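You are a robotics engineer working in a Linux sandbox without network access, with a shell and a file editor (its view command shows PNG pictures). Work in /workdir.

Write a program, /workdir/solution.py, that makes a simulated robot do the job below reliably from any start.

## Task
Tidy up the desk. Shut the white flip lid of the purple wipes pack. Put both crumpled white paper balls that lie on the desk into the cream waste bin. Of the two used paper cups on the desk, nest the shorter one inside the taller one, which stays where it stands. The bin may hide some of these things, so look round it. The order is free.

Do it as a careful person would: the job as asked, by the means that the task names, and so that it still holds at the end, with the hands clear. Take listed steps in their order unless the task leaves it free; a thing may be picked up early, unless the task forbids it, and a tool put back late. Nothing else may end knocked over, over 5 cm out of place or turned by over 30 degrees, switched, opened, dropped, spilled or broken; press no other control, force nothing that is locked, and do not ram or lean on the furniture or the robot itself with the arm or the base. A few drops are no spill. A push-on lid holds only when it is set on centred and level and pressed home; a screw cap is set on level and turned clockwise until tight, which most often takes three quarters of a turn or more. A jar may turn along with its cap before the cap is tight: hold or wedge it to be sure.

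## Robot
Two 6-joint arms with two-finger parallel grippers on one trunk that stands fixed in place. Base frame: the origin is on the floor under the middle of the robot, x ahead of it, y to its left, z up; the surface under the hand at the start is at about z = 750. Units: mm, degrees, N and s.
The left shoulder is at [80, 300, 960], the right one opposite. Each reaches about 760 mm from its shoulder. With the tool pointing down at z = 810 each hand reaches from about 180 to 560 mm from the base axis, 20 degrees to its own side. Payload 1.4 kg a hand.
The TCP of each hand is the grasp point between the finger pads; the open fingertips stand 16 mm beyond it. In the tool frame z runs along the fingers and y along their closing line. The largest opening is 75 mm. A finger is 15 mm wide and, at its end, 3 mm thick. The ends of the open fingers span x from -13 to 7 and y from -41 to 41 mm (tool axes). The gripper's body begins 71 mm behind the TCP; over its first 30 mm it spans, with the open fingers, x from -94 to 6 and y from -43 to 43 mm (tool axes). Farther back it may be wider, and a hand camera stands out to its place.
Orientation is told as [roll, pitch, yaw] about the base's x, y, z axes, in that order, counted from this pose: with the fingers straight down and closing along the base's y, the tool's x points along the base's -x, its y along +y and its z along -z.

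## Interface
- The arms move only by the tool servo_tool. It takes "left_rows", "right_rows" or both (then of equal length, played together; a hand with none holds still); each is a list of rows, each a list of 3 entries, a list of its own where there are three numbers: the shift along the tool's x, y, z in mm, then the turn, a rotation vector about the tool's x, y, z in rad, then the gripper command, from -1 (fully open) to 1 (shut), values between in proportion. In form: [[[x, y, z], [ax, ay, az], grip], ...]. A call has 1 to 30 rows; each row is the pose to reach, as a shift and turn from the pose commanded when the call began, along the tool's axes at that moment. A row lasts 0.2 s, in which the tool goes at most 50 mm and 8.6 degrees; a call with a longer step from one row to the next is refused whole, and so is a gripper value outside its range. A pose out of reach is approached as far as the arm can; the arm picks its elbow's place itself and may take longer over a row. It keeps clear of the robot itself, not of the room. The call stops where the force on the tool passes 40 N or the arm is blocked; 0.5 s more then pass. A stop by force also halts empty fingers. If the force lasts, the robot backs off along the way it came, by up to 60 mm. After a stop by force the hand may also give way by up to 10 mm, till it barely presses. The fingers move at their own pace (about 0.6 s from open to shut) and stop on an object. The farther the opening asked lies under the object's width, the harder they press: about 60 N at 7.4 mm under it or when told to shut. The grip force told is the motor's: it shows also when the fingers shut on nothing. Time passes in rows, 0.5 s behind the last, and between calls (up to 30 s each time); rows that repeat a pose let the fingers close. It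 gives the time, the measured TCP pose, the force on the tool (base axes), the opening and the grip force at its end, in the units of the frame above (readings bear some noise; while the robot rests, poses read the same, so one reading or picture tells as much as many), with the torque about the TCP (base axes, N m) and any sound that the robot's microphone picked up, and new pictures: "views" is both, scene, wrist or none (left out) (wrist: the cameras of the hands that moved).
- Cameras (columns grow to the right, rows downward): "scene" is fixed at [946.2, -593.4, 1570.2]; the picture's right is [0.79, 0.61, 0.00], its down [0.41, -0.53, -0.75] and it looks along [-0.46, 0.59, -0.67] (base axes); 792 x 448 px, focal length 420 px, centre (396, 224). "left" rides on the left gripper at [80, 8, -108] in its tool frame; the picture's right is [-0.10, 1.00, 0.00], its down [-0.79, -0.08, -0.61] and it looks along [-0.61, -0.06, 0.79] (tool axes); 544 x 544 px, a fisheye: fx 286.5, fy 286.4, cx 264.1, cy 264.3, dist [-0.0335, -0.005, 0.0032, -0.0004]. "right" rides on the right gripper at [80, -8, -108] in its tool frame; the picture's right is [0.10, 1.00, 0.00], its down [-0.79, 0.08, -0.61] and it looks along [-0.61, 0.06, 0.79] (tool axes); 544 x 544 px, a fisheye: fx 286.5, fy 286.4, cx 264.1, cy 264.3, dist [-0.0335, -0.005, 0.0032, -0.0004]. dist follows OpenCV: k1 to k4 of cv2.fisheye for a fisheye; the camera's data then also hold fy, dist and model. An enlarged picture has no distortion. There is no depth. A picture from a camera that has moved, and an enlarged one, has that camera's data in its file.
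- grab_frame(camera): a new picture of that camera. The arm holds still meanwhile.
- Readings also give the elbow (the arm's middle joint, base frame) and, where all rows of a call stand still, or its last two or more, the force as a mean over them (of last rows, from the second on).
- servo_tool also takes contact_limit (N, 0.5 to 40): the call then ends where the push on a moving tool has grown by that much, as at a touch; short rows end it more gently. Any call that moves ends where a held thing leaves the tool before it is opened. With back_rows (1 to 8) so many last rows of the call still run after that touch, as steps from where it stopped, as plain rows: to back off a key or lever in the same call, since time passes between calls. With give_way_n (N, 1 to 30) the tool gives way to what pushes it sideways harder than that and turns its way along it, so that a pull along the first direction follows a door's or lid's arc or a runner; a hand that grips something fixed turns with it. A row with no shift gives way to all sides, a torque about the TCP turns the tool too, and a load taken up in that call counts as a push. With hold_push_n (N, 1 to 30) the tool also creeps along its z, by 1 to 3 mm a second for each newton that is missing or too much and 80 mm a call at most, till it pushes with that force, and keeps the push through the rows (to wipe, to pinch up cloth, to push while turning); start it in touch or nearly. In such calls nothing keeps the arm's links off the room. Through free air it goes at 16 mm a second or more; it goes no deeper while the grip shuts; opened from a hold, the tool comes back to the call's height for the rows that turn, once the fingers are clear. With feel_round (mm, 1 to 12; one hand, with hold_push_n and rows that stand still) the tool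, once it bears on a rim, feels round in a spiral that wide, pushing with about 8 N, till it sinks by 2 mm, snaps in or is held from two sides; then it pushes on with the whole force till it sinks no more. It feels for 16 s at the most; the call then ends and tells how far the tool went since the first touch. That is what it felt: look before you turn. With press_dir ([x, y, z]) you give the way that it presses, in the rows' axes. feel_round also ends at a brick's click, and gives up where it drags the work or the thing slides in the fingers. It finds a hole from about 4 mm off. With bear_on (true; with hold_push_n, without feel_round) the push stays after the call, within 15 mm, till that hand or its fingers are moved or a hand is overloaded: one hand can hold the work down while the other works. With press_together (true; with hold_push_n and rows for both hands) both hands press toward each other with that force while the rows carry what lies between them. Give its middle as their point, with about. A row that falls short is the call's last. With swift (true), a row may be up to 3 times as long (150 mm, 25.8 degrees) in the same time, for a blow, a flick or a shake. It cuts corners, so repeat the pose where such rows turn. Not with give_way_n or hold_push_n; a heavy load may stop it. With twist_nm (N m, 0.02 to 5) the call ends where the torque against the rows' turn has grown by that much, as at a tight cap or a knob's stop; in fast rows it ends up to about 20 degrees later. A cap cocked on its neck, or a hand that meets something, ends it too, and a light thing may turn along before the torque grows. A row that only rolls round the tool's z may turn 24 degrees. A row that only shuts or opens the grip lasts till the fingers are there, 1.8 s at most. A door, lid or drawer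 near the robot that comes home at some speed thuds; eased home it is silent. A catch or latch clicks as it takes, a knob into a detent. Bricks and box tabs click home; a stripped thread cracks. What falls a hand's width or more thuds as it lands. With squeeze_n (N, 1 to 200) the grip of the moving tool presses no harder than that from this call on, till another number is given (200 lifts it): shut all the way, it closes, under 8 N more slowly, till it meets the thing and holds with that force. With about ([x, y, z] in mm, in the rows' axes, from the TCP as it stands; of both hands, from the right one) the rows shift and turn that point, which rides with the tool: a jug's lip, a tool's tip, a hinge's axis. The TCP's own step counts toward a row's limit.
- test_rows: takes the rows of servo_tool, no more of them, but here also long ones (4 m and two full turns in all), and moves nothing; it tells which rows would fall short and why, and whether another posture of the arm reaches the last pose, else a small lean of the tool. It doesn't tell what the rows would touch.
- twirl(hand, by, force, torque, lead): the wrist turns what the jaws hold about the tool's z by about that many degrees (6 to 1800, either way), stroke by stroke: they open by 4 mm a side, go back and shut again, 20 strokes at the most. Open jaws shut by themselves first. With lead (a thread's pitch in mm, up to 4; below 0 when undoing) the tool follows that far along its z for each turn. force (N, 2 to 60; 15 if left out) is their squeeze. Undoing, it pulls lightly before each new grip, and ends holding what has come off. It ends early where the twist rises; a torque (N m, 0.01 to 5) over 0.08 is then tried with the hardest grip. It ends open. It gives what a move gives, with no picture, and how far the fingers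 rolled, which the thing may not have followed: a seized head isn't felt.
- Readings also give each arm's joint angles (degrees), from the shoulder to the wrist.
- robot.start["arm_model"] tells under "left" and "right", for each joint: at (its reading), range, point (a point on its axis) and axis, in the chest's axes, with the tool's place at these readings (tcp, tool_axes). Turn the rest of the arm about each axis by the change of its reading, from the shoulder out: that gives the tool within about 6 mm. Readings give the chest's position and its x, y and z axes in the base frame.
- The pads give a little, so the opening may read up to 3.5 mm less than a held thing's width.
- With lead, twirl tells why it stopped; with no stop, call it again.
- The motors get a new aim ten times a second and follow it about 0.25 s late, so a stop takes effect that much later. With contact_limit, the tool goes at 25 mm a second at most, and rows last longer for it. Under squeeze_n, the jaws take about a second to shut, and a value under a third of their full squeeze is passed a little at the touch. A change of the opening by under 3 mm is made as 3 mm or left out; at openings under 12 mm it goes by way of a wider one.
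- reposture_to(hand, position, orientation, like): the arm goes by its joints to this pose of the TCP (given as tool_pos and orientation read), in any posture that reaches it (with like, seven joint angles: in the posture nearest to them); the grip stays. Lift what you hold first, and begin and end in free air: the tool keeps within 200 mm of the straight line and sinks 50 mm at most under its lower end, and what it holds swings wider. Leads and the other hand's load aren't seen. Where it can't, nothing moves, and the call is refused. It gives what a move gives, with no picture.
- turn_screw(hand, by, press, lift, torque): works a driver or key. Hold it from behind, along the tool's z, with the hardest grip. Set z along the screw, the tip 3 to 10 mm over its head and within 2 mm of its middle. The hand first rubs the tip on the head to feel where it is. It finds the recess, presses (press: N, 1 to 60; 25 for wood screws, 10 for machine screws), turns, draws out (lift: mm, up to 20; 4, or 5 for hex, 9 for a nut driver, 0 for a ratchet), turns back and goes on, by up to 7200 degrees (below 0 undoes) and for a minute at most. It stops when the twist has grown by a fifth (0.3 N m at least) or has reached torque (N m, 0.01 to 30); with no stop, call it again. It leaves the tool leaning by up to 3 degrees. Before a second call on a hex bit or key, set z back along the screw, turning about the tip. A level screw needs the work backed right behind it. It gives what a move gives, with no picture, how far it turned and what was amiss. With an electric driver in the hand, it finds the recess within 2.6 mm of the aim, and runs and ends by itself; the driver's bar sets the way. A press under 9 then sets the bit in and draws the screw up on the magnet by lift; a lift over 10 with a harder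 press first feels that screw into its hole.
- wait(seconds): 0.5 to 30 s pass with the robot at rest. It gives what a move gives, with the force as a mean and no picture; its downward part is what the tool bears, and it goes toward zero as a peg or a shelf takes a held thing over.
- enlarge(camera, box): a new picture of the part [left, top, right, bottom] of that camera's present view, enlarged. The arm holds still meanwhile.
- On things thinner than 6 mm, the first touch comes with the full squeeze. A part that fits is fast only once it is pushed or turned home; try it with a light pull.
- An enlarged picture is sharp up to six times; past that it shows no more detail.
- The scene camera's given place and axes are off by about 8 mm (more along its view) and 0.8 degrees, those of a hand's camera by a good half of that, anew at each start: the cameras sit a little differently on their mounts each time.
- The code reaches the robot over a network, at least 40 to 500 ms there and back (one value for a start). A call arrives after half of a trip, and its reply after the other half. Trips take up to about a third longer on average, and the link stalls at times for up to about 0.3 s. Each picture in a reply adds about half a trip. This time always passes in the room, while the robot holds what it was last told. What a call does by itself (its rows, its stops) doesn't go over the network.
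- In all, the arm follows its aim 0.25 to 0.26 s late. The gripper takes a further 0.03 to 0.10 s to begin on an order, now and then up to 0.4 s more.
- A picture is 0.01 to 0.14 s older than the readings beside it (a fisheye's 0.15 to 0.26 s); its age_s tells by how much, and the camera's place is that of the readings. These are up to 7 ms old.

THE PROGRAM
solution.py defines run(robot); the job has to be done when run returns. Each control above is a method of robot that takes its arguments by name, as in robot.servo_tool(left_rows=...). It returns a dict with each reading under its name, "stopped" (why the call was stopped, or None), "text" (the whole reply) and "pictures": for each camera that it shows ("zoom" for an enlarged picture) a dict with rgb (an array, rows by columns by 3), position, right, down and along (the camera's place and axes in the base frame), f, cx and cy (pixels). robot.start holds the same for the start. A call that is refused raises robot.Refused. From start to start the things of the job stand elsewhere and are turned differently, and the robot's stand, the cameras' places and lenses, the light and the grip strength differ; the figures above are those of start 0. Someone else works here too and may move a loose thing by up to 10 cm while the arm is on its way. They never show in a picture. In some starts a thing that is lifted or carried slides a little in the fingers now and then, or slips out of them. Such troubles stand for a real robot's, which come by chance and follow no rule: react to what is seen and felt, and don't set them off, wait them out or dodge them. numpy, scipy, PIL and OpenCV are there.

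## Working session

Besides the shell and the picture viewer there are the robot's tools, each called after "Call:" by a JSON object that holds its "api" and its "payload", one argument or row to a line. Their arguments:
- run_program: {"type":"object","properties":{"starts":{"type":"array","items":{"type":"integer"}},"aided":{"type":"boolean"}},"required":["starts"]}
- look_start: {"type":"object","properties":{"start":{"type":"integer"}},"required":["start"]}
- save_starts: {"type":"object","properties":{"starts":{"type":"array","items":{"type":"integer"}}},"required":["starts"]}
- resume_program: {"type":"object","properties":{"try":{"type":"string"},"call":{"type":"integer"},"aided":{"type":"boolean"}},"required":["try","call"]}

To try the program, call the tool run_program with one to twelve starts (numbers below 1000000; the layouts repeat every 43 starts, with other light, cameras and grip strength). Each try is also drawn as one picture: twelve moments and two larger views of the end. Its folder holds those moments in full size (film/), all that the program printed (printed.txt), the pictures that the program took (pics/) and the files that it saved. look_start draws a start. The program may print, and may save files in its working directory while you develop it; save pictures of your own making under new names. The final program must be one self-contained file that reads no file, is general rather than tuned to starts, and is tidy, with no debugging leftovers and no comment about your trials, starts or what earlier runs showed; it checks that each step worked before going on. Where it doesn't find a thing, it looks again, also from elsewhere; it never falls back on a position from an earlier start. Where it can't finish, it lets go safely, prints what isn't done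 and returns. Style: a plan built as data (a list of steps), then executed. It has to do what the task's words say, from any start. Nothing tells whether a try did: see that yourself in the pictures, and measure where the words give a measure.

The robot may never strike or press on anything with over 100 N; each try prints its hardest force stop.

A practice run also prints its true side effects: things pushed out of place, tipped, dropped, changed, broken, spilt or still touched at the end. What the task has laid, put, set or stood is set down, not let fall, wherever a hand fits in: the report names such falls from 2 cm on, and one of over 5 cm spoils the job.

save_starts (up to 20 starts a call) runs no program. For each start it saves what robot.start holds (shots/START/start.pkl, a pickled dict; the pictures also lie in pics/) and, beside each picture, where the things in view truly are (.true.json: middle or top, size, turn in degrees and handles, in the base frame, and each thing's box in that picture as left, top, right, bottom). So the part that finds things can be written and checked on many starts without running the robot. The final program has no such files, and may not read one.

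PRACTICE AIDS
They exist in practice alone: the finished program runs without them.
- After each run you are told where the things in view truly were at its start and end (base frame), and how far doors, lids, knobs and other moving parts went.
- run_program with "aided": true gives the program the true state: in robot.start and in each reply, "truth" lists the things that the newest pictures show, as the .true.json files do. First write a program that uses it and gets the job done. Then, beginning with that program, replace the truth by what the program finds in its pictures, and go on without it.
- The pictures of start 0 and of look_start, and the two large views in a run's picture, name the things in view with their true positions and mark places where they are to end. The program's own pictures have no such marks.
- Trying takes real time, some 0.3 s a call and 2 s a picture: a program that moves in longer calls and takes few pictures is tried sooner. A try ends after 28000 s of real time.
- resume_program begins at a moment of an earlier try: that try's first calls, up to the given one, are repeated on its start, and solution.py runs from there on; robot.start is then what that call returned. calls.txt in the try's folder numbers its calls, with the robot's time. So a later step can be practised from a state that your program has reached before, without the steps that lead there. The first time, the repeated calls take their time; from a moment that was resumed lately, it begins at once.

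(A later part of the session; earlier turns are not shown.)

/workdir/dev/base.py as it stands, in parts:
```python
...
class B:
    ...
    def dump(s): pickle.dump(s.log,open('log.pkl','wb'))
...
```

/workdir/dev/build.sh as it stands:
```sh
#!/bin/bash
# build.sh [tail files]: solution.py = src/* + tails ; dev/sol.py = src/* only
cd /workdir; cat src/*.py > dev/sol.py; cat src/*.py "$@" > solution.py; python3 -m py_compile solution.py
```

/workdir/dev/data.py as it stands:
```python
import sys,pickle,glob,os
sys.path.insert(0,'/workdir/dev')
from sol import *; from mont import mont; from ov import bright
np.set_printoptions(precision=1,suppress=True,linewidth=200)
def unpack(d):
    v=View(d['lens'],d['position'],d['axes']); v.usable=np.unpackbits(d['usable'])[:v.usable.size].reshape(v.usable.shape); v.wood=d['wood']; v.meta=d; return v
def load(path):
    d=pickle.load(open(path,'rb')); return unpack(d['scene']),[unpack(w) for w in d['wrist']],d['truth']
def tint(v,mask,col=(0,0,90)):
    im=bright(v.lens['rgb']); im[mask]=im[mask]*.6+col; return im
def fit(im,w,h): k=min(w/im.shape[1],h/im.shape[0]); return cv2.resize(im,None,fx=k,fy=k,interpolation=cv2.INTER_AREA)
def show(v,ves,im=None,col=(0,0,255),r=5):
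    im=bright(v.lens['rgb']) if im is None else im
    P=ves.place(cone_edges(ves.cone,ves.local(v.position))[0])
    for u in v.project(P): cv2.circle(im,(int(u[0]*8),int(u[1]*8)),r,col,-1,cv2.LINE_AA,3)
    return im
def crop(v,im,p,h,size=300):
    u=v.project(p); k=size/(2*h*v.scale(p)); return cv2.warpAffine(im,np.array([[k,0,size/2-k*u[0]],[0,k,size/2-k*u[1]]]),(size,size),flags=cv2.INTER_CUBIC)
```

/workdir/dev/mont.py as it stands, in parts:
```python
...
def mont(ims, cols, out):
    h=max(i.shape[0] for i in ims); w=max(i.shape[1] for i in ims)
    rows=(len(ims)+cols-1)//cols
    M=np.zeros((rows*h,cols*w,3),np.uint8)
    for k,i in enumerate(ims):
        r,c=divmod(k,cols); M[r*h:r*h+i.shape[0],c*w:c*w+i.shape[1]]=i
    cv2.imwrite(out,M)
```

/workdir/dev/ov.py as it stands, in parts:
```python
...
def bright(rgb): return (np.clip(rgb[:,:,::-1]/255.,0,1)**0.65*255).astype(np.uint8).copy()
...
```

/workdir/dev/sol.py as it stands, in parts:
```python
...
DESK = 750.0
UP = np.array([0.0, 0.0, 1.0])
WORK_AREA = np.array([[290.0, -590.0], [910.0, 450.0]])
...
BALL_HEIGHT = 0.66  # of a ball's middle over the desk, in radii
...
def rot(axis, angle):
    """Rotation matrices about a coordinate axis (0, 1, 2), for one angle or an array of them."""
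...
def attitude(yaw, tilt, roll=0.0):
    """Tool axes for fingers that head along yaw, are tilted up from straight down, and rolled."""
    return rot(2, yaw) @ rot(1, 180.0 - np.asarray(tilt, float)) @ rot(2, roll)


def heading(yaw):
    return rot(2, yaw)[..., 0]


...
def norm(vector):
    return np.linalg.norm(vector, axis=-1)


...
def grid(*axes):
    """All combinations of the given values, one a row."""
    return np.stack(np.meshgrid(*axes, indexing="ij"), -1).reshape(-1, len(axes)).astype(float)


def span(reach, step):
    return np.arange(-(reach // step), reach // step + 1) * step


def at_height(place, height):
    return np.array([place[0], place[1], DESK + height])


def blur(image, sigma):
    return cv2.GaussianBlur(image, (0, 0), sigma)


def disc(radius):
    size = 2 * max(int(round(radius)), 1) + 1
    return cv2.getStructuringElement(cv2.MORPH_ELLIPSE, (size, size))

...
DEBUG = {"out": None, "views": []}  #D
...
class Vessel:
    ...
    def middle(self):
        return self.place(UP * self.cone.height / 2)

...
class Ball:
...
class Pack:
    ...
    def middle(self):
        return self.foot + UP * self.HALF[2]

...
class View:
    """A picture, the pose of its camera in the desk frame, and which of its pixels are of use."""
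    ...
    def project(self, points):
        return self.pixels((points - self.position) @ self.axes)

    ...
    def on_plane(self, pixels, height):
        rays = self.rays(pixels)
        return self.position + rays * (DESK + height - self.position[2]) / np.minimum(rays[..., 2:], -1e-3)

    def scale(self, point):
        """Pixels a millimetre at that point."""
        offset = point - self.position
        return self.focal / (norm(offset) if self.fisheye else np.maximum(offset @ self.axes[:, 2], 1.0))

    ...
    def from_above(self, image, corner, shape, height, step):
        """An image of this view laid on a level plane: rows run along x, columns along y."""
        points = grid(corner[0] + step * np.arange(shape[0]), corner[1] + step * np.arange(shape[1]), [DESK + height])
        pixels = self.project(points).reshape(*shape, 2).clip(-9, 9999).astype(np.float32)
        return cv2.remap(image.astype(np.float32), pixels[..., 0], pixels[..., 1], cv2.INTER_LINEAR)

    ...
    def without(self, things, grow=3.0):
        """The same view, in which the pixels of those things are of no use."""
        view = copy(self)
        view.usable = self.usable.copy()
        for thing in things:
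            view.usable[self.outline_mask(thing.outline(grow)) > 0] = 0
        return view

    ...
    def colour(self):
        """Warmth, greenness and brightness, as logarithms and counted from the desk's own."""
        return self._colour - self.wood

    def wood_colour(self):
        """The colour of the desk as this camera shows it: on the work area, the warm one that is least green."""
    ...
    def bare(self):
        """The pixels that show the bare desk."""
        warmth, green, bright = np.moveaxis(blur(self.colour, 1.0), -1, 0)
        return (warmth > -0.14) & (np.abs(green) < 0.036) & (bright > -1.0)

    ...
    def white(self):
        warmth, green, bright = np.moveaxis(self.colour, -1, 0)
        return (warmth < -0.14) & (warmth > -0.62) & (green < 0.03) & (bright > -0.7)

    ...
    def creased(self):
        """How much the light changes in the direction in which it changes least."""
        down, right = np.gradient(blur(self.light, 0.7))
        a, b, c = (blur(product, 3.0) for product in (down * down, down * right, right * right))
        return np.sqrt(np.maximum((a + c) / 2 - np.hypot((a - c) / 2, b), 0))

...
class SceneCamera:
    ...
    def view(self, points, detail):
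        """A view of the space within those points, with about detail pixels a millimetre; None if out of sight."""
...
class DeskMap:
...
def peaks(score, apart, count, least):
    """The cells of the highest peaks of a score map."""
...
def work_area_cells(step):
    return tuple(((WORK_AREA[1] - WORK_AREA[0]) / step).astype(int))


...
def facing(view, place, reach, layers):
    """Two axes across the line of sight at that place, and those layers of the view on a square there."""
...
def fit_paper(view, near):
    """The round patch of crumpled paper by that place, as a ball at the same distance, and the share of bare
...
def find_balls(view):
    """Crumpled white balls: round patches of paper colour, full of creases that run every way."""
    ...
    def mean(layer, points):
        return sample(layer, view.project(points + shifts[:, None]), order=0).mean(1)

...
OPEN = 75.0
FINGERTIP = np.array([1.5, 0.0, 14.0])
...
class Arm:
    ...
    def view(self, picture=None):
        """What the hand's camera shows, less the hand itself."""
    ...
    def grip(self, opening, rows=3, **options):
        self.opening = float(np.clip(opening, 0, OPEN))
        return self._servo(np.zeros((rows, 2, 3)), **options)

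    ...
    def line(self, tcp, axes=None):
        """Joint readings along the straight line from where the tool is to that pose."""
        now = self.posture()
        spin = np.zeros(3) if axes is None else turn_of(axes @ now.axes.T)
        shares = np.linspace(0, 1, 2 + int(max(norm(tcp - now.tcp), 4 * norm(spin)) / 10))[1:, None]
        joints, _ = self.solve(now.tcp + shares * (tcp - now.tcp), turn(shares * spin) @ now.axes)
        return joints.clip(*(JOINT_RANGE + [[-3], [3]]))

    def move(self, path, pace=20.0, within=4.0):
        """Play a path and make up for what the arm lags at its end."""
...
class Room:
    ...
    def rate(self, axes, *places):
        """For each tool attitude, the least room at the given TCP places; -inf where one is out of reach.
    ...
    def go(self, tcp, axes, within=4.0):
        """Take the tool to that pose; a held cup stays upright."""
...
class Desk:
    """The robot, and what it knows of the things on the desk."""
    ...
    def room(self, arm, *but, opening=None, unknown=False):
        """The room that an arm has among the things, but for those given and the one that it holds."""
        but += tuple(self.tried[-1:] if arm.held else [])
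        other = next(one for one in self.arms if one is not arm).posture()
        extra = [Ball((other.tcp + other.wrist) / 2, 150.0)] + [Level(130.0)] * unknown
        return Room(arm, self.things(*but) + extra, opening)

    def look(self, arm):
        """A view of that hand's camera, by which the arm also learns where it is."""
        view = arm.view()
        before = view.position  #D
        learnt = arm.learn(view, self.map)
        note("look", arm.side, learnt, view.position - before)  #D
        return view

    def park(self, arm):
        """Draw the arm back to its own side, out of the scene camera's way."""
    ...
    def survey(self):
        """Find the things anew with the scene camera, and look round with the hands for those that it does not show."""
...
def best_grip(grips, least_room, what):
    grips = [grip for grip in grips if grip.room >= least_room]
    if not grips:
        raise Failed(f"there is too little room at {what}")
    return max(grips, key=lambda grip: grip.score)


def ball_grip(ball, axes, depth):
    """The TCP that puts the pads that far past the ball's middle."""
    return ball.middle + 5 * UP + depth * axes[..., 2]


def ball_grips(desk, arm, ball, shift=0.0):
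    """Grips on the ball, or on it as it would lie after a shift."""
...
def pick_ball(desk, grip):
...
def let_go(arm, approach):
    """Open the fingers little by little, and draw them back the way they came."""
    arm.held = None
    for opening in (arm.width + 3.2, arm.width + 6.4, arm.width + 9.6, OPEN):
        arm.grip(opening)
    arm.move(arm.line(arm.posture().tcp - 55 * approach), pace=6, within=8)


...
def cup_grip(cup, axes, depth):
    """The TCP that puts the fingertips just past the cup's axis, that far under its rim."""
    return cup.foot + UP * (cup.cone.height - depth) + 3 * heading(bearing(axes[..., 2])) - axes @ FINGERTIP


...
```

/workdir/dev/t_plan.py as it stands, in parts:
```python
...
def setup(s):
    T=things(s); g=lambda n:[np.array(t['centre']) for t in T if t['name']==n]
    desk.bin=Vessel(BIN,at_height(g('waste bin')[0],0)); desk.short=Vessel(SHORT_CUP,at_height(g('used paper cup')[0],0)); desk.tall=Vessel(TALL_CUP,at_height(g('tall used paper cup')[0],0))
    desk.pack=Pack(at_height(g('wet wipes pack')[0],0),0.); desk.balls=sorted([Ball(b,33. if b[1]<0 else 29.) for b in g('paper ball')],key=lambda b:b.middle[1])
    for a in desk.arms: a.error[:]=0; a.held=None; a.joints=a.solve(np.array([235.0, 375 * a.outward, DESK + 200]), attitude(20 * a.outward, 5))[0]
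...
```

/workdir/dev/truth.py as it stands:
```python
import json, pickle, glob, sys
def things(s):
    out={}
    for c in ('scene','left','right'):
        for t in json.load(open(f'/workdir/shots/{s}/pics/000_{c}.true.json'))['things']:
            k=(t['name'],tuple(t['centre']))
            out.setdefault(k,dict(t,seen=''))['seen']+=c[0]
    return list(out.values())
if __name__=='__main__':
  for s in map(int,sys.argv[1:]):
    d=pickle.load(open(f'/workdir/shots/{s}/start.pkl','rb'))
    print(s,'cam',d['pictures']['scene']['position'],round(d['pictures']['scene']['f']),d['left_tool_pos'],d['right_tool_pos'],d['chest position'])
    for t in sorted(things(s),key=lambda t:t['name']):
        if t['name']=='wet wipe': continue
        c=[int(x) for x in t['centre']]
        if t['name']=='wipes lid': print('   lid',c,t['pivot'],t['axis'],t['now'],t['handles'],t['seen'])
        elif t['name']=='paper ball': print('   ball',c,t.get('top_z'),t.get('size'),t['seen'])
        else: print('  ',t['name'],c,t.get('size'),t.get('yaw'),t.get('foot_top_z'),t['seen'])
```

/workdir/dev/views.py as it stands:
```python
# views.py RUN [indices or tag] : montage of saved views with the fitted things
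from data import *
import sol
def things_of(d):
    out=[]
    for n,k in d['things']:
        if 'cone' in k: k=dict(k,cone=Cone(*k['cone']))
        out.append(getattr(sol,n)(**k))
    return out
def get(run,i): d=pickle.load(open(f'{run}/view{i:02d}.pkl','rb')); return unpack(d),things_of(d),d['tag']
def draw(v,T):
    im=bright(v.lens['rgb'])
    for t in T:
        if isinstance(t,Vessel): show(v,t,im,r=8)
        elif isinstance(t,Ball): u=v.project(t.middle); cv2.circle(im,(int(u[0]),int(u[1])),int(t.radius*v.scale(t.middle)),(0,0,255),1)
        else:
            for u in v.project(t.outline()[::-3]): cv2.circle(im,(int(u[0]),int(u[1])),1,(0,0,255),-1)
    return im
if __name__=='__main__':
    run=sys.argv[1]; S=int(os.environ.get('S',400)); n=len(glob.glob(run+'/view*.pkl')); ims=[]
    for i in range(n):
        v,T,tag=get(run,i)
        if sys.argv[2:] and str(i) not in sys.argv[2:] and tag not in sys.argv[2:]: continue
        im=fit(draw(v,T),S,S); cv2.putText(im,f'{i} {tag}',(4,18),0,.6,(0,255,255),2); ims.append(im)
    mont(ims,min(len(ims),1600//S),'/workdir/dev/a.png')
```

View /workdir/dev/a.png

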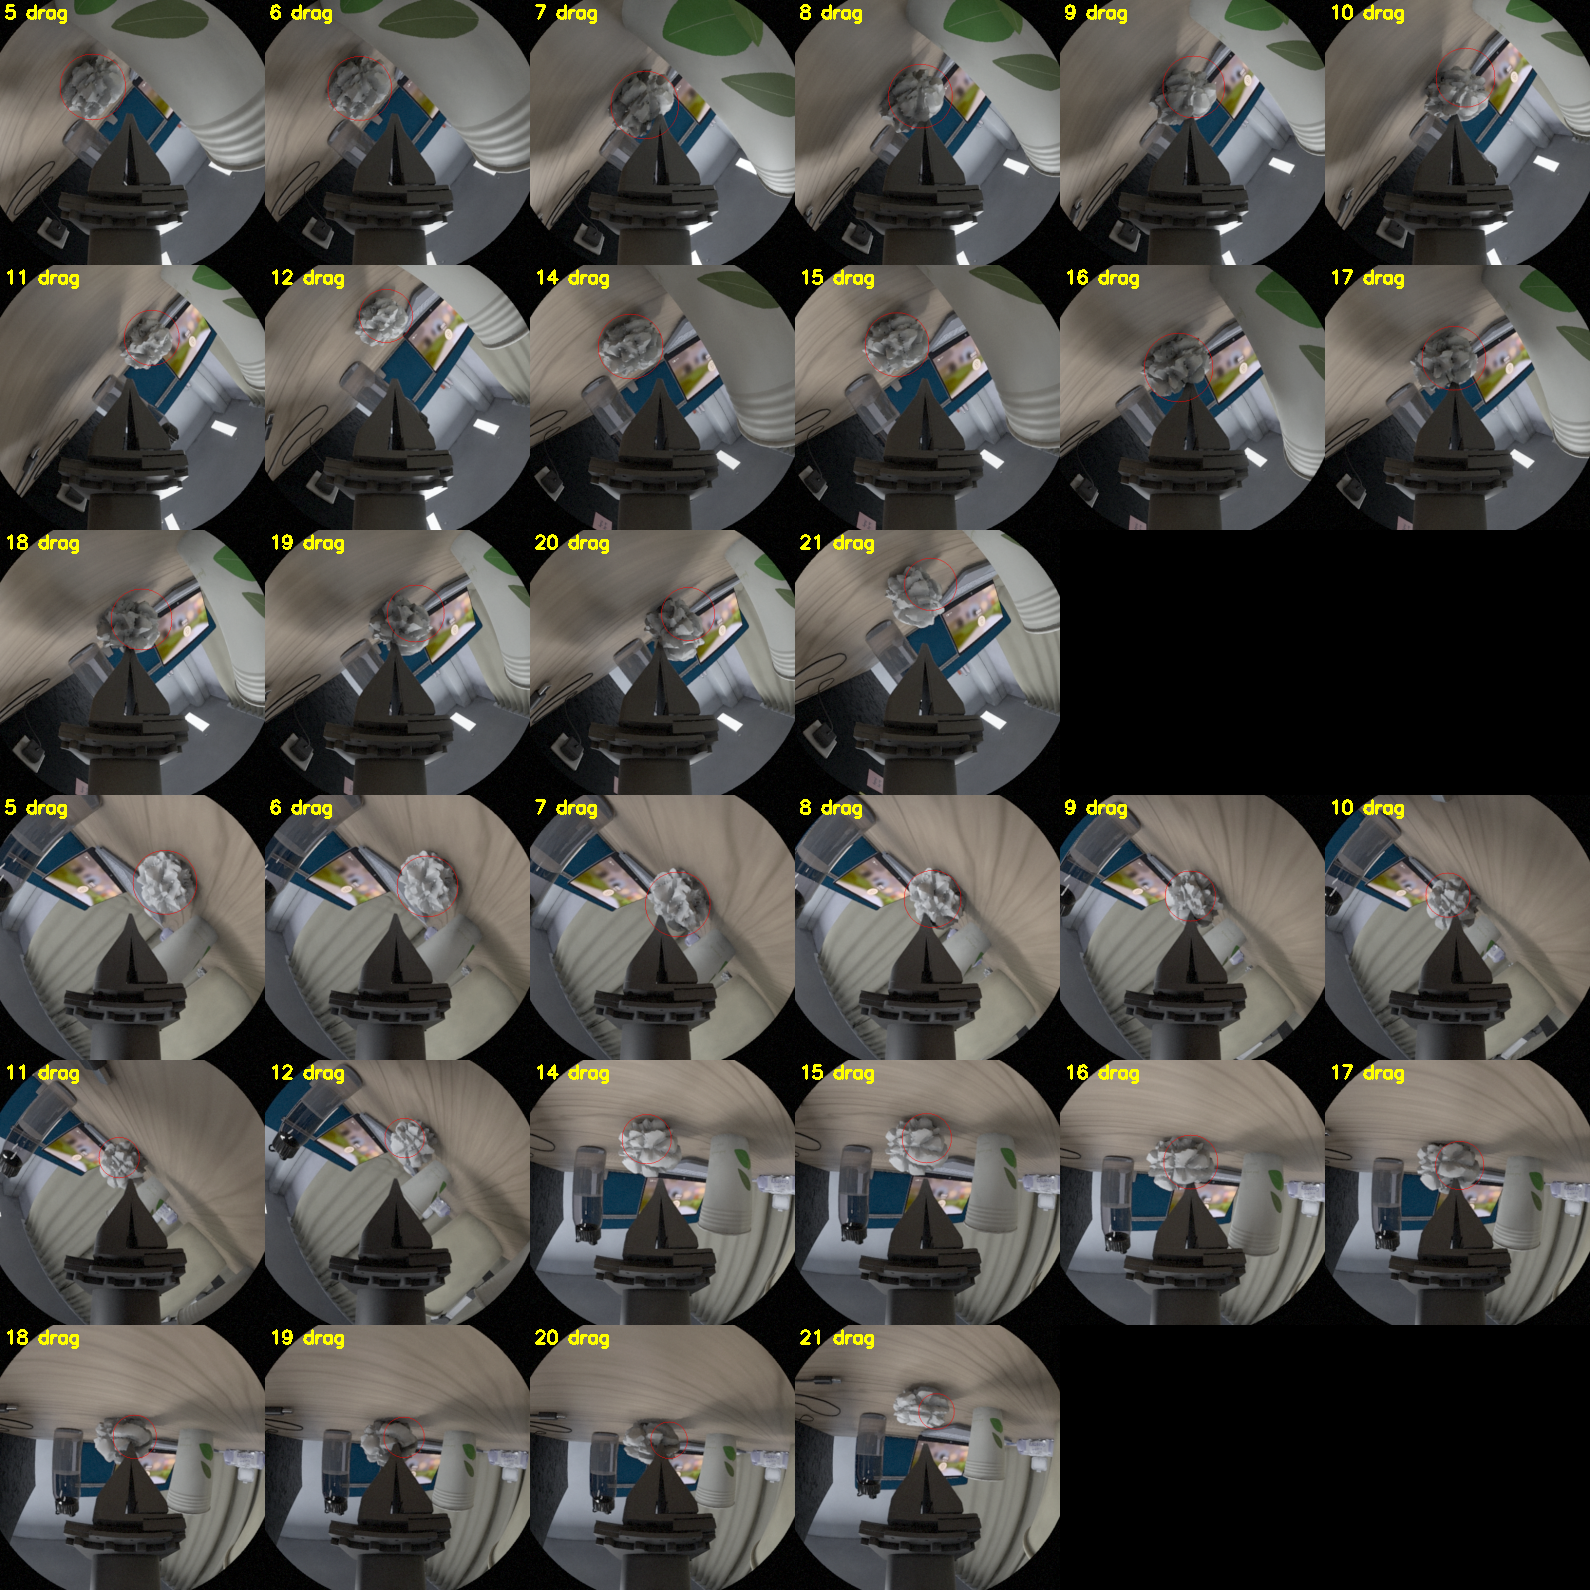

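```bash
cd /workdir/dev; cat > tail_drag.py <<'E'

def run(robot):
    DEBUG["out"] = open("out.txt", "w"); DEBUG["views"] = []
    globals()["keep"] = lambda *a: None
    desk = Desk(robot)
    desk.survey()
    arm = desk.arms[1]
    far = lambda: [b for b in desk.balls if b.middle[1] < 0][0]
    home = far().middle.copy()
    def refind():
        desk.park(arm)
        v = desk.scene.view(grid(home[0] + np.array([-160, 130]), home[1] + np.array([-170, 110]), [DESK, DESK + 60]), 1.4)
        desk.balls = find_balls(v.without([desk.tall, desk.short]))
    #      opening, height, ahead, hook, tilt, roll
    TESTS = [(0, 14, 0, 0, 75, 75), (0, 6, 0, 0, 72, 75), (0, 6, 0, 0, 60, 30), (0, -2, 0, 0, 60, 30), (0, 6, 8, 8, 66, 50), (30, 8, 0, 0, 57, 15), (0, 10, -8, -5, 75, 75)]
    for opening, height, ahead, hook, tilt, roll in TESTS:
        try:
            ball = far(); axes = attitude(15, tilt, roll); shift = 75 * heading(15 - 150)
            touch = ball.middle + height * UP + ahead * heading(15) + hook * heading(105) - axes @ FINGERTIP
            arm.grip(opening, rows=6, squeeze_n=15)
            desk.room(arm).go(touch + 40 * UP, axes)
            desk.look(arm)
            for place in (touch + 40 * UP, touch): arm.move(arm.line(place, axes), pace=6, within=2.5)
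            arm.move(arm.line(touch + shift, axes), pace=6, within=8)
            arm.move(arm.line(touch + shift + 45 * UP, axes), pace=8, within=8)
            refind()
            m = (far().middle - ball.middle) @ rot(2, 15 - 150)
            print((opening, height, ahead, hook, tilt, roll), "along %d across %d" % (m[0], m[1]))
            g = best_grip(list(ball_grips(desk, arm, far())), 5, "b"); desk.tried = [g.thing]
            pick_ball(desk, g)
            arm.move(arm.line(ball_grip(Ball(home, 33), g.axes, g.depth) + 30 * UP), pace=10)
            arm.move(arm.line(ball_grip(Ball(home, 33), g.axes, g.depth)), pace=8)
            let_go(arm, g.axes[:, 2]); desk.tried = []
            refind()
        except (Failed, IndexError) as e:
            print("fail", e); arm.held = None; refind()
E
cd ..; bash dev/build.sh dev/tail_drag.py; cd dev; python3 - <<'E'
from t_plan import *
for s in (0,11,14,16,25,26,27,15):
    setup(s); print(s,desk.balls[0].middle,desk.tall.foot,desk.short.foot)
E
```

```text
0 [ 722. -298.  773.] [ 674. -156.  750.] [ 481. -304.  750.]
11 [ 722. -298.  773.] [ 693. -161.  750.] [ 489. -268.  750.]
14 [ 722. -298.  773.] [ 661. -128.  750.] [ 468. -278.  750.]
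16 [ 722. -298.  773.] [ 701. -155.  750.] [ 488. -231.  750.]
25 [ 722. -248.  773.] [671. -51. 750.] [ 543. -285.  750.]
26 [ 722. -298.  773.] [ 704. -175.  750.] [ 496. -407.  750.]
27 [ 672. -298.  773.] [631. -98. 750.] [ 359. -340.  750.]
15 [ 672. -248.  773.] [ 775. -236.  750.] [ 453. -311.  750.]
```

Call:
{"api": "run_program", "payload": {
  "starts": [16,27,59],
  "aided": true
}}

```text
start 16: the program ran to its end; ended at 427 s after 167 calls; force stops 0; side effects: paper ball far is still touched; picture: runs/020_start16/film.png
truly, at the start (base frame, mm): wipes lid middle [660.0, 204.0, 845.0], turned to 100.0 degrees (shut 0.0, open 150.0); paper ball middle [722.0, -298.0, 773.0]; waste bin middle [480.0, -50.0, 878.0], turned -90.0 degrees; paper ball middle [487.0, 205.0, 768.0]; used paper cup middle [488.0, -231.0, 799.0], turned -18.0 degrees; tall used paper cup middle [701.0, -155.0, 808.0], turned 53.0 degrees; wet wipe middle [660.0, 170.0, 799.0], its own corners [[592.0, 132.0, 798.0], [593.0, 203.0, 802.0], [728.0, 203.0, 802.0], [727.0, 132.0, 798.0]], 36% lying open; binned tissue middle [475.0, -35.0, 765.0], its own corners [[433.0, 0.0, 795.0], [396.0, -88.0, 760.0], [518.0, -54.0, 786.0], [542.0, 19.0, 754.0]], 72% lying open; wet wipes pack middle [660.0, 170.0, 781.0], turned -90.0 degrees; charging plug middle [665.0, -469.0, 754.0], turned 90.0 degrees
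truly, at the end (base frame, mm): wipes lid middle [660.0, 204.0, 845.0], turned to 100.0 degrees (shut 0.0, open 150.0); paper ball middle [241.0, -383.0, 947.0]; waste bin middle [480.0, -50.0, 878.0], turned -90.0 degrees; paper ball middle [487.0, 205.0, 768.0]; used paper cup middle [488.0, -231.0, 799.0], turned -18.0 degrees; tall used paper cup middle [701.0, -155.0, 808.0], turned 53.0 degrees
truly, parts that move: wipes lid turns from 0 (shut) to 150 (open) degrees: 100 at the start, 100 to 100 on the way, 100 at the end; small notebook cover turns from 0 (shut) to 175 (open) degrees: -0 at the start, -0 to -0 on the way, -0 at the end; earbud case lid turns from 0 (shut) to 105 (open) degrees: -0 at the start, -0 to -0 on the way, -0 at the end; ctrl key slides from 0 (shut) to 1 (open) mm: -0 at the start, -0 to -0 on the way, -0 at the end; fn key slides from 0 (shut) to 1 (open) mm: -0 at the start, -0 to -0 on the way, -0 at the end; forward arrow key slides from 0 (shut) to 1 (open) mm: -0 at the start, -0 to -0 on the way, -0 at the end; down arrow key slides from 0 (shut) to 1 (open) mm: -0 at the start, -0 to -0 on the way, -0 at the end; end key slides from 0 (shut) to 1 (open) mm: -0 at the start, -0 to -0 on the way, -0 at the end
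(0, 14, 0, 0, 75, 75) along 41 across -12
(0, 6, 0, 0, 72, 75) along 7 across -1
(0, 6, 0, 0, 60, 30) along 38 across 0
fail the right arm was held up: it lags behind
(0, 6, 8, 8, 66, 50) along 33 across 4
fail the right arm was held up: it lags behind
fail list index out of range
fail list index out of range

start 27: the program ran to its end; ended at 117 s after 56 calls; force stops 0; side effects: none; picture: runs/020_start27/film.png
truly, at the start (base frame, mm): wipes lid middle [610.0, 204.0, 845.0], turned to 100.0 degrees (shut 0.0, open 150.0); paper ball middle [672.0, -298.0, 773.0]; waste bin middle [444.0, -42.0, 878.0], turned -95.0 degrees; paper ball middle [437.0, 205.0, 768.0]; used paper cup middle [359.0, -340.0, 799.0], turned -137.0 degrees; tall used paper cup middle [631.0, -98.0, 808.0], turned -76.0 degrees; wet wipe middle [610.0, 170.0, 799.0], its own corners [[542.0, 132.0, 798.0], [543.0, 203.0, 802.0], [678.0, 203.0, 802.0], [677.0, 132.0, 798.0]], 36% lying open; wet wipes pack middle [610.0, 170.0, 781.0], turned -90.0 degrees; binned tissue middle [440.0, -26.0, 765.0], its own corners [[402.0, 12.0, 795.0], [357.0, -73.0, 760.0], [481.0, -49.0, 786.0], [512.0, 21.0, 754.0]], 72% lying open; drinking bottle middle [805.0, -385.0, 845.0], turned -90.0 degrees; bottle cap middle [805.0, -387.0, 940.0], turned -90.0 degrees; small notebook cover middle [813.0, 333.0, 754.0], turned to -0.0 degrees (shut 0.0, open 175.0); small notebook middle [813.0, 333.0, 752.0], turned 39.0 degrees; earbud case lid middle [814.0, 180.0, 771.0], turned to -0.0 degrees (shut 0.0, open 105.0)
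truly, at the end (base frame, mm): wipes lid middle [610.0, 204.0, 845.0], turned to 100.0 degrees (shut 0.0, open 150.0); paper ball middle [620.0, -351.0, 774.0]; waste bin middle [444.0, -42.0, 878.0], turned -95.0 degrees; paper ball middle [437.0, 205.0, 768.0]; used paper cup middle [359.0, -340.0, 799.0], turned -137.0 degrees; tall used paper cup middle [631.0, -98.0, 808.0], turned -76.0 degrees; charging plug middle [615.0, -469.0, 754.0], turned 90.0 degrees; binned tissue middle [440.0, -26.0, 765.0], its own corners [[402.0, 12.0, 795.0], [357.0, -73.0, 760.0], [481.0, -49.0, 786.0], [512.0, 21.0, 754.0]], 72% lying open
truly, parts that move: wipes lid turns from 0 (shut) to 150 (open) degrees: 100 at the start, 100 to 100 on the way, 100 at the end; small notebook cover turns from 0 (shut) to 175 (open) degrees: -0 at the start, -0 to -0 on the way, -0 at the end; earbud case lid turns from 0 (shut) to 105 (open) degrees: -0 at the start, -0 to -0 on the way, -0 at the end; ctrl key slides from 0 (shut) to 1 (open) mm: -0 at the start, -0 to -0 on the way, -0 at the end; fn key slides from 0 (shut) to 1 (open) mm: -0 at the start, -0 to -0 on the way, -0 at the end; shift key slides from 0 (shut) to 1 (open) mm: -0 at the start, -0 to -0 on the way, -0 at the end; caps key slides from 0 (shut) to 1 (open) mm: -0 at the start, -0 to -0 on the way, -0 at the end; forward arrow key slides from 0 (shut) to 1 (open) mm: -0 at the start, -0 to -0 on the way, -0 at the end
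(0, 14, 0, 0, 75, 75) along 26 across -3
fail a paper ball has moved
fail list index out of range
fail list index out of range
fail list index out of range
fail list index out of range
fail list index out of range
fail list index out of range

start 59: the program ran to its end; ended at 104 s after 58 calls; force stops 0; side effects: paper ball far is still touched; picture: runs/020_start59/film.png
truly, at the start (base frame, mm): wipes lid middle [660.0, 204.0, 845.0], turned to 100.0 degrees (shut 0.0, open 150.0); paper ball middle [722.0, -298.0, 773.0]; waste bin middle [480.0, -50.0, 878.0], turned -90.0 degrees; paper ball middle [487.0, 205.0, 768.0]; used paper cup middle [488.0, -231.0, 799.0], turned -18.0 degrees; tall used paper cup middle [701.0, -155.0, 808.0], turned 53.0 degrees; wet wipe middle [660.0, 170.0, 799.0], its own corners [[592.0, 132.0, 798.0], [593.0, 203.0, 802.0], [728.0, 203.0, 802.0], [727.0, 132.0, 798.0]], 36% lying open; wet wipes pack middle [660.0, 170.0, 781.0], turned -90.0 degrees; charging plug middle [665.0, -469.0, 754.0], turned 90.0 degrees
truly, at the end (base frame, mm): wipes lid middle [660.0, 204.0, 845.0], turned to 100.0 degrees (shut 0.0, open 150.0); paper ball middle [248.0, -371.0, 951.0]; waste bin middle [480.0, -50.0, 878.0], turned -90.0 degrees; paper ball middle [487.0, 205.0, 768.0]; used paper cup middle [488.0, -231.0, 799.0], turned -18.0 degrees; tall used paper cup middle [701.0, -155.0, 808.0], turned 53.0 degrees
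truly, parts that move: wipes lid turns from 0 (shut) to 150 (open) degrees: 100 at the start, 100 to 100 on the way, 100 at the end; small notebook cover turns from 0 (shut) to 175 (open) degrees: -0 at the start, -0 to -0 on the way, -0 at the end; earbud case lid turns from 0 (shut) to 105 (open) degrees: -0 at the start, -0 to -0 on the way, -0 at the end; ctrl key slides from 0 (shut) to 1 (open) mm: -0 at the start, -0 to -0 on the way, -0 at the end; up arrow key slides from 0 (shut) to 1 (open) mm: -0 at the start, -0 to -0 on the way, -0 at the end; second shift key slides from 0 (shut) to 1 (open) mm: -0 at the start, -0 to -0 on the way, -0 at the end; back arrow key slides from 0 (shut) to 1 (open) mm: -0 at the start, -0 to -0 on the way, -0 at the end; second alt key slides from 0 (shut) to 1 (open) mm: -0 at the start, -0 to -0 on the way, -0 at the end
(0, 14, 0, 0, 75, 75) along 44 across -4
fail the right arm was held up: stopped in row 13 (right hand): the arm was blocked; the commanded pose is now the measured one
fail list index out of range
fail list index out of range
fail list index out of range
fail list index out of range
fail list index out of range
fail list index out of range
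```

```bash
cd /workdir/runs; grep -v '^ball grip left' 020_start59/out.txt | tail -12 | cut -c1-170; echo; grep -v '^ball grip left' 020_start27/out.txt | tail -9 | cut -c1-170; echo; grep -n -B3 -A3 'lag\|gripped' 020_start16/out.txt | grep -v 'ball grip left' | tail -22 | cut -c1-150; grep -n blocked 020_start59/calls.txt | cut -c1-300; sed -n 40,46p 020_start59/calls.txt | cut -c1-200
```

```text
cups (array([ 483.9, -237. ,  750. ]), 1.0, 0.83) (array([ 692.2, -159.8,  750. ]), 0.65, 0.98)
pack [668. 164. 750.] 2.0 0.62 [666.5 163.  750. ] 1.0 0.42
survey [] ('Vessel', array([477.6, -52.8, 877.5])) ('Vessel', array([ 483.9, -237. ,  799. ])) ('Vessel', array([ 701. , -161.5,  807.5])) ('Pack', array([666.5, 163. , 7
look right True [-0.1  0.3  1.9]
ball grip right [ 686.1 -335.7  771.8] 0 0.0 41.0 0.0 24.43
ball grip right [ 686.1 -335.7  771.8] -7 0.0 41.0 0.0 35.0
ball grip right [ 686.1 -335.7  771.8] -14 0.0 37.0 0.0 26.82
look right True [-0.3  0.1 -0.1]
paper [1 1] 2395 0.86 2.35 -0.43
seen [6.6 1.4 0. ] 24.43
gripped 34.4
  anchor [ 0.  -0.2  0.2 -1.3  0.   0. ]

survey [] ('Vessel', array([436.5, -48.1, 877.5])) ('Vessel', array([ 352.7, -340.4,  799. ])) ('Vessel', array([ 619.8, -104.6,  807.5])) ('Pack', array([600.5, 155. , 7
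look right True [-1.3  0.2  0.9]
ball grip right [ 638.6 -318.3  771.8] 0 0.0 25.0 0.0 22.29
ball grip right [ 638.6 -318.3  771.8] -7 0.0 25.0 0.0 34.61
ball grip right [ 638.6 -318.3  771.8] -14 0.0 25.0 0.0 38.74
look right True [-0.6  0.2 -0.1]
paper [-1  3] 2557 1.0 1.85 -0.68
seen [ 8.1 -0.6  0. ] -inf
look right True [-0.1  0.6 -0.1]

--
18-look right True [-0.2  0.  -0. ]
19-paper [ 1 -2] 2201 0.72 2.66 -0.29
20-seen [1.7 1.1 0. ] 24.64
21:gripped 32.9
22-look right True [-0.   0.1  0.1]
23-ball grip right [ 687.  -317.6  771.1] 0 0.0 49.0 0.0 24.64
24-ball grip right [ 687.  -317.6  771.1] -7 0.0 41.0 0.0 33.63
--
26-look right True [-0.3 -0.  -0.1]
27-paper [ 2 -4] 2201 0.73 1.97 -0.29
28-seen [-1.8  1.9  0. ] 24.63
29:gripped 34.0
30-look right True [ 0.1 -0.2 -0.1]
31-  anchor [-0.2  0.  -0.1 -1.4 -0.2 -0.2]
32-look right True [-0.1  0.6 -0. ]
--
36-look right True [ 0.1  0.1 -0. ]
37-paper [ 1 -2] 2403 0.97 2.7 -0.43
38-seen [1.6 1.1 0. ] 24.38
39:gripped 35.5
40-  anchor [ 0.  -1.7  2.8 -2.4  0.  -0.1]
40 79.4 s servo_tool
41 80.8 s servo_tool
42 81.0 s grab_frame
43 85.7 s servo_tool
44 87.9 s servo_tool
45 88.0 s grab_frame
46 89.1 s servo_tool
```

```bash
cd /workdir/dev; ls ../runs/020_start27/pics | grep png | tail -12 | tr '\n' ' '; cat data.py | head -30
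```

```text
030_right.png 042_zoom.png 046_right.png 049_zoom.png 054_right.png 067_zoom.png 068_zoom.png 069_zoom.png 070_zoom.png 072_zoom.png 073_zoom.png 074_zoom.png import sys,pickle,glob,os
sys.path.insert(0,'/workdir/dev')
from sol import *; from mont import mont; from ov import bright
np.set_printoptions(precision=1,suppress=True,linewidth=200)
def unpack(d):
    v=View(d['lens'],d['position'],d['axes']); v.usable=np.unpackbits(d['usable'])[:v.usable.size].reshape(v.usable.shape); v.wood=d['wood']; v.meta=d; return v
def load(path):
    d=pickle.load(open(path,'rb')); return unpack(d['scene']),[unpack(w) for w in d['wrist']],d['truth']
def tint(v,mask,col=(0,0,90)):
    im=bright(v.lens['rgb']); im[mask]=im[mask]*.6+col; return im
def fit(im,w,h): k=min(w/im.shape[1],h/im.shape[0]); return cv2.resize(im,None,fx=k,fy=k,interpolation=cv2.INTER_AREA)
def show(v,ves,im=None,col=(0,0,255),r=5):
    im=bright(v.lens['rgb']) if im is None else im
    P=ves.place(cone_edges(ves.cone,ves.local(v.position))[0])
    for u in v.project(P): cv2.circle(im,(int(u[0]*8),int(u[1]*8)),r,col,-1,cv2.LINE_AA,3)
    return im
def crop(v,im,p,h,size=300):
    u=v.project(p); k=size/(2*h*v.scale(p)); return cv2.warpAffine(im,np.array([[k,0,size/2-k*u[0]],[0,k,size/2-k*u[1]]]),(size,size),flags=cv2.INTER_CUBIC)
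```

```bash
cd /workdir/dev; python3 - <<'E'
from data import *
import json
R='../runs/020_start27/pics/'
ims=[]
for n in ('049_zoom','074_zoom'):
    j=json.load(open(R+n+'.json')); rgb=cv2.imread(R+n+'.png')[...,::-1].copy(); j['rgb']=rgb
    v=View(j); st=pickle.load(open('/workdir/shots/27/start.pkl','rb')); v.wood=View(st['pictures']['scene']).wood_colour()
    print(n,rgb.shape,v.scale(np.array([620,-350,770.])),[(b.middle,b.radius) for b in find_balls(v)])
    p=np.array([612,-353,770.]); r=fit_paper(v,p); print(r and (r[0].middle,r[0].radius,r[1]))
    ims.append(fit(bright(rgb),700,400))
mont(ims,2,'a.png')
E
```

```text
049_zoom (448, 792, 3) 1.4015607805475199 [(array([ 638. , -318.4,  771.8]), np.float64(33.02164529458274))]
(array([ 635.8, -337. ,  776.5]), 20, np.float32(0.47255373))
074_zoom (448, 792, 3) 1.4015607805475199 []
None
```

View /workdir/dev/a.png

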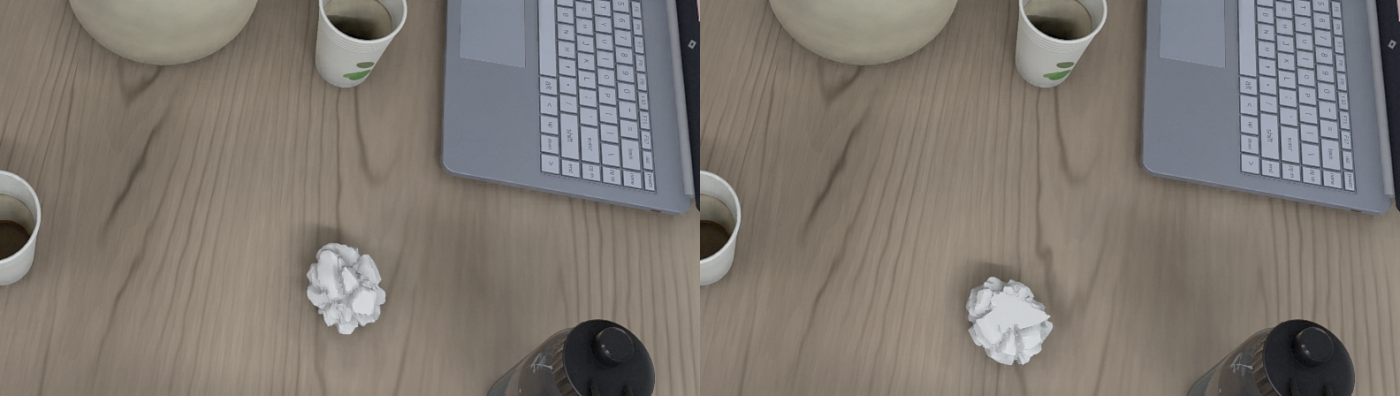

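```bash
cd /workdir/dev; cat > t22.py <<'E'
from views import *
from truth import things
import re,json,sol
sol.note=lambda *w:None
def cands(view):
    step, height = 2.0, 20.0
    creases = np.minimum(view.creased, 0.03) * view.white * view.usable
    score = blur(view.from_above(creases, WORK_AREA[0], work_area_cells(step), height, step), 6)
    for cell in peaks(score, 20, 14, 0.005):
        near=at_height(WORK_AREA[0] + step * cell, height)
        reach, half = 72, 48
        axes, (seen, white, bare, creased, br) = facing(view, near, reach, (view.usable, view.white, view.bare, view.creased, view.colour[...,2]))
        fill=cv2.morphologyEx(creased,cv2.MORPH_CLOSE,disc(int(os.environ.get('C',0)))) if os.environ.get('C') else creased
        paper = seen * (white * np.minimum(fill / 0.012, 1) - bare)
        radial = norm(grid(span(half, 1), span(half, 1))).reshape(2 * half + 1, -1)
        fits = []
        for radius in range(20, 39):
            kernel = 1.0 * (radial < radius) * (radial > radius - 12) - (radial >= radius) * (radial < radius + 7)
            sc = cv2.matchTemplate(paper, kernel.astype(np.float32), cv2.TM_CCORR) / radius
            fits.append((sc.max(), radius, np.unravel_index(sc.argmax(), sc.shape)))
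        _, radius, (i, j) = max(fits)
        part = np.s_[i:i + len(radial), j:j + len(radial)]
        inside = (radial < radius - 3) & (seen[part] > 0.99)
        around = (radial > radius + 3) & (radial < radius + 10) & (seen[part] > 0.99)
        if inside.sum() < 0.4 * (radial < radius - 3).sum() or around.sum() < 400: continue
        pm=near + (np.array([i, j]) + half - reach) @ axes
        middle = view.on_plane(view.project(pm), BALL_HEIGHT * radius); r=radius * norm(middle - view.position) / norm(pm - view.position)
        k=min(view.scale(near), 1.6)
        yield dict(m=middle,r=r,white=white[part][inside].mean(),bare=bare[part][around].mean(),scale=view.scale(middle),q=np.percentile(creased[part][inside],[25,50,75])*k*100,f=np.percentile(fill[part][inside],[10,25])*k*100,br=np.median(br[part][inside]),fish=view.fisheye)
out=[]
for run in sorted(glob.glob('../runs/01[6-9]_start*')):
    s=int(re.search(r'start(\d+)',run)[1])%43; T=[np.array(t['centre']) for t in things(s) if t['name']=='paper ball']
    for i in range(len(glob.glob(run+'/view*.pkl'))):
        d=pickle.load(open(f'{run}/view{i:02d}.pkl','rb'))
        if d['tag'] not in('survey','round'): continue
        v=unpack(d); v=v.without([t for t in things_of(d) if not isinstance(t,Ball)])
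        for c in cands(v):
            c['true']=min(norm((c['m']-t)[:2]) for t in T)<(70 if '019' in run else 30); c['id']=run[8:]+':%d'%i; out.append(c)
R='../runs/020_start27/pics/074_zoom'
j=json.load(open(R+'.json')); j['rgb']=cv2.imread(R+'.png')[...,::-1].copy(); v=View(j); v.wood=View(pickle.load(open('/workdir/shots/27/start.pkl','rb'))['pictures']['scene']).wood_colour()
for c in cands(v):
    if norm(c['m'][:2]-[612,-353])<30: print('flipped',c)
pickle.dump(out,open('/tmp/cands.pkl','wb'))
ok=[c for c in out if c['bare']>.55 and c['r']>23 and c['scale']>.75 and c['white']>.85]
for tr in (True,False):
    S=sorted([c for c in ok if c['true']==tr],key=lambda c:c['q'][1]*(1 if tr else -1)); print(tr,len(S))
    for c in S[:9]: print(' ',c['id'],c['fish'],c['m'][:2],'r%.0f w%.2f b%.2f br%.2f'%(c['r'],c['white'],c['bare'],c['br']),c['q'],c['f'])
E
C=12 python3 t22.py
```

```text
flipped {'m': array([ 611.2, -350.7,  771.8]), 'r': np.float64(32.872007358123696), 'white': np.float32(0.9973186), 'bare': np.float32(0.9876893), 'scale': np.float64(1.4029115107315846), 'q': array([1.5, 3. , 4.9]), 'f': array([4.8, 5.2]), 'br': np.float32(0.84538865), 'fish': False}
flipped {'m': array([ 611. , -350.3,  771.8]), 'r': np.float64(33.04635659602378), 'white': np.float32(0.9960877), 'bare': np.float32(0.9945002), 'scale': np.float64(1.4025489099708754), 'q': array([1.6, 3.1, 5.1]), 'f': array([4.9, 5.4]), 'br': np.float32(0.8426452), 'fish': False}
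True 262
  019_start17:1 True [477.6 232.1] r28 w0.96 b0.57 br0.23 [0.5 0.5 0.7] [0.5 0.6]
  019_start17:23 True [473.8 234.9] r25 w0.96 b0.60 br0.06 [0.6 0.6 0.7] [0.7 0.7]
  017_start14:4 True [ 715.4 -269.5] r29 w0.98 b0.73 br0.20 [2.2 2.6 3.3] [2.6 2.8]
  017_start14:4 True [ 714.9 -280.2] r32 w0.97 b0.97 br0.23 [2.2 2.7 3.6] [2.5 2.7]
  017_start14:4 True [ 718.8 -278.6] r33 w0.97 b0.97 br0.24 [2.4 2.9 3.9] [2.8 3.1]
  017_start7:4 True [ 721.3 -315.1] r32 w1.00 b0.95 br0.26 [2.5 3.  3.7] [3.1 3.1]
  018_start5:1 True [531.1 257.8] r32 w0.97 b0.73 br0.27 [2.4 3.  3.6] [2.4 2.7]
  016_start2:4 True [ 726.9 -284. ] r26 w0.99 b0.57 br0.24 [2.6 3.  3.6] [3.2 3.6]
  017_start5:1 True [534.8 256.1] r32 w0.94 b0.65 br0.24 [2.5 3.  3.7] [2.5 3. ]
False 20
  017_start11:2 True [470.6 237.8] r33 w0.89 b0.75 br0.08 [4.6 5.4 6.2] [4.3 5.5]
  017_start3:2 True [469.9 169.5] r23 w0.98 b0.57 br0.07 [4.7 5.3 6. ] [5.1 6.1]
  017_start12:0 False [578.2 209.2] r24 w1.00 b0.59 br0.51 [1.4 2.9 4.4] [1.8 4.1]
  017_start12:16 False [579.4 209. ] r24 w1.00 b0.58 br0.53 [1.4 2.8 4.3] [2.2 4.2]
  018_start22:33 False [ 834.3 -497.2] r33 w0.98 b0.64 br-0.46 [1.  1.4 2.3] [1.3 1.4]
  018_start22:33 False [ 834.  -498.2] r33 w0.98 b0.64 br-0.46 [1.  1.3 2.3] [1.3 1.4]
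  018_start22:0 False [ 834.  -498.2] r33 w0.98 b0.64 br-0.45 [1.  1.3 2.3] [1.2 1.5]
  018_start22:10 False [ 834.  -498.2] r33 w0.98 b0.64 br-0.45 [1.  1.3 2.2] [1.2 1.3]
  018_start22:27 False [ 834.7 -497.9] r33 w0.97 b0.66 br-0.45 [0.9 1.3 2.2] [1.3 1.4]
```

```bash
cd /workdir/dev; cat > t23.py <<'E'
from t_plan import *
L,Rr=desk.arms
for s in map(int,sys.argv[1:]):
  setup(s); desk.balls=[]
  for arm in (Rr,L):
    yaws,tilts=span(85,2.5),np.arange(26,90,4); yaw,tilt=grid(yaws,tilts).T; axes,back=attitude(yaw,tilt),heading(yaw)
    room=desk.room(arm,desk.short,desk.tall,opening=OPEN)
    print(s,arm.side,'tilt',tilts)
    for name,h in (('seat',[13]),('+25',[25]),('hover',[83])):
        seat=cup_grip(desk.tall,axes,-h[0]); r=room.rate(axes,seat).reshape(len(yaws),-1).clip(-99,99)
        if r.max()>-99: print(name,r.max(0).astype(int),yaws[r.argmax(0)].astype(int))
E
python3 t23.py 8 19
```

```text
8 right tilt [26 30 34 38 42 46 50 54 58 62 66 70 74 78 82 86]
seat [-99 -99 -99 -99 -99 -11  -3   1   5   4   5   0  -1  -2  -1   1] [-85 -85 -85 -85 -85  17  37  45  52  55  60  62  65  67  70  72]
+25 [-99 -99 -99 -99 -99 -99   1   6   9  10   8   9   4   2   0   0] [-85 -85 -85 -85 -85 -85  35  45  50  55  57  62  65  67  70  72]
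hover [-99 -99 -99 -99 -99 -99 -99   5   2   3   6   8  12  15  18  15] [-85 -85 -85 -85 -85 -85 -85  -2  -5  50  55  57  62  65  67  70]
8 left tilt [26 30 34 38 42 46 50 54 58 62 66 70 74 78 82 86]
19 right tilt [26 30 34 38 42 46 50 54 58 62 66 70 74 78 82 86]
seat [-99 -99 -99 -99 -99 -99 -99 -99 -99 -99 -24 -16  -2  12  16  15] [-85 -85 -85 -85 -85 -85 -85 -85 -85 -85  10  42  47  52  55  55]
+25 [-99 -99 -99 -99 -99 -99 -99 -99 -99 -99 -25 -12  -3  10  14  14] [-85 -85 -85 -85 -85 -85 -85 -85 -85 -85  32  42  47  52  55  55]
hover [-99 -99 -99 -99 -99 -99 -99 -99 -99 -99 -99  -1   2   5   9  11] [-85 -85 -85 -85 -85 -85 -85 -85 -85 -85 -85  32  42  47  52  55]
19 left tilt [26 30 34 38 42 46 50 54 58 62 66 70 74 78 82 86]
seat [-99 -99 -99 -99 -99 -99 -99 -99 -99 -99 -99 -99 -99 -99 -30 -25] [-85 -85 -85 -85 -85 -85 -85 -85 -85 -85 -85 -85 -85 -85 -20 -17]
+25 [-99 -99 -99 -99 -99 -99 -99 -99 -99 -99 -99 -99 -99 -99 -29 -24] [-85 -85 -85 -85 -85 -85 -85 -85 -85 -85 -85 -85 -85 -85 -20 -17]
hover [-99 -99 -99 -99 -99 -99 -99 -99 -99 -99 -99 -99 -99 -99 -99 -18] [-85 -85 -85 -85 -85 -85 -85 -85 -85 -85 -85 -85 -85 -85 -85 -15]
```

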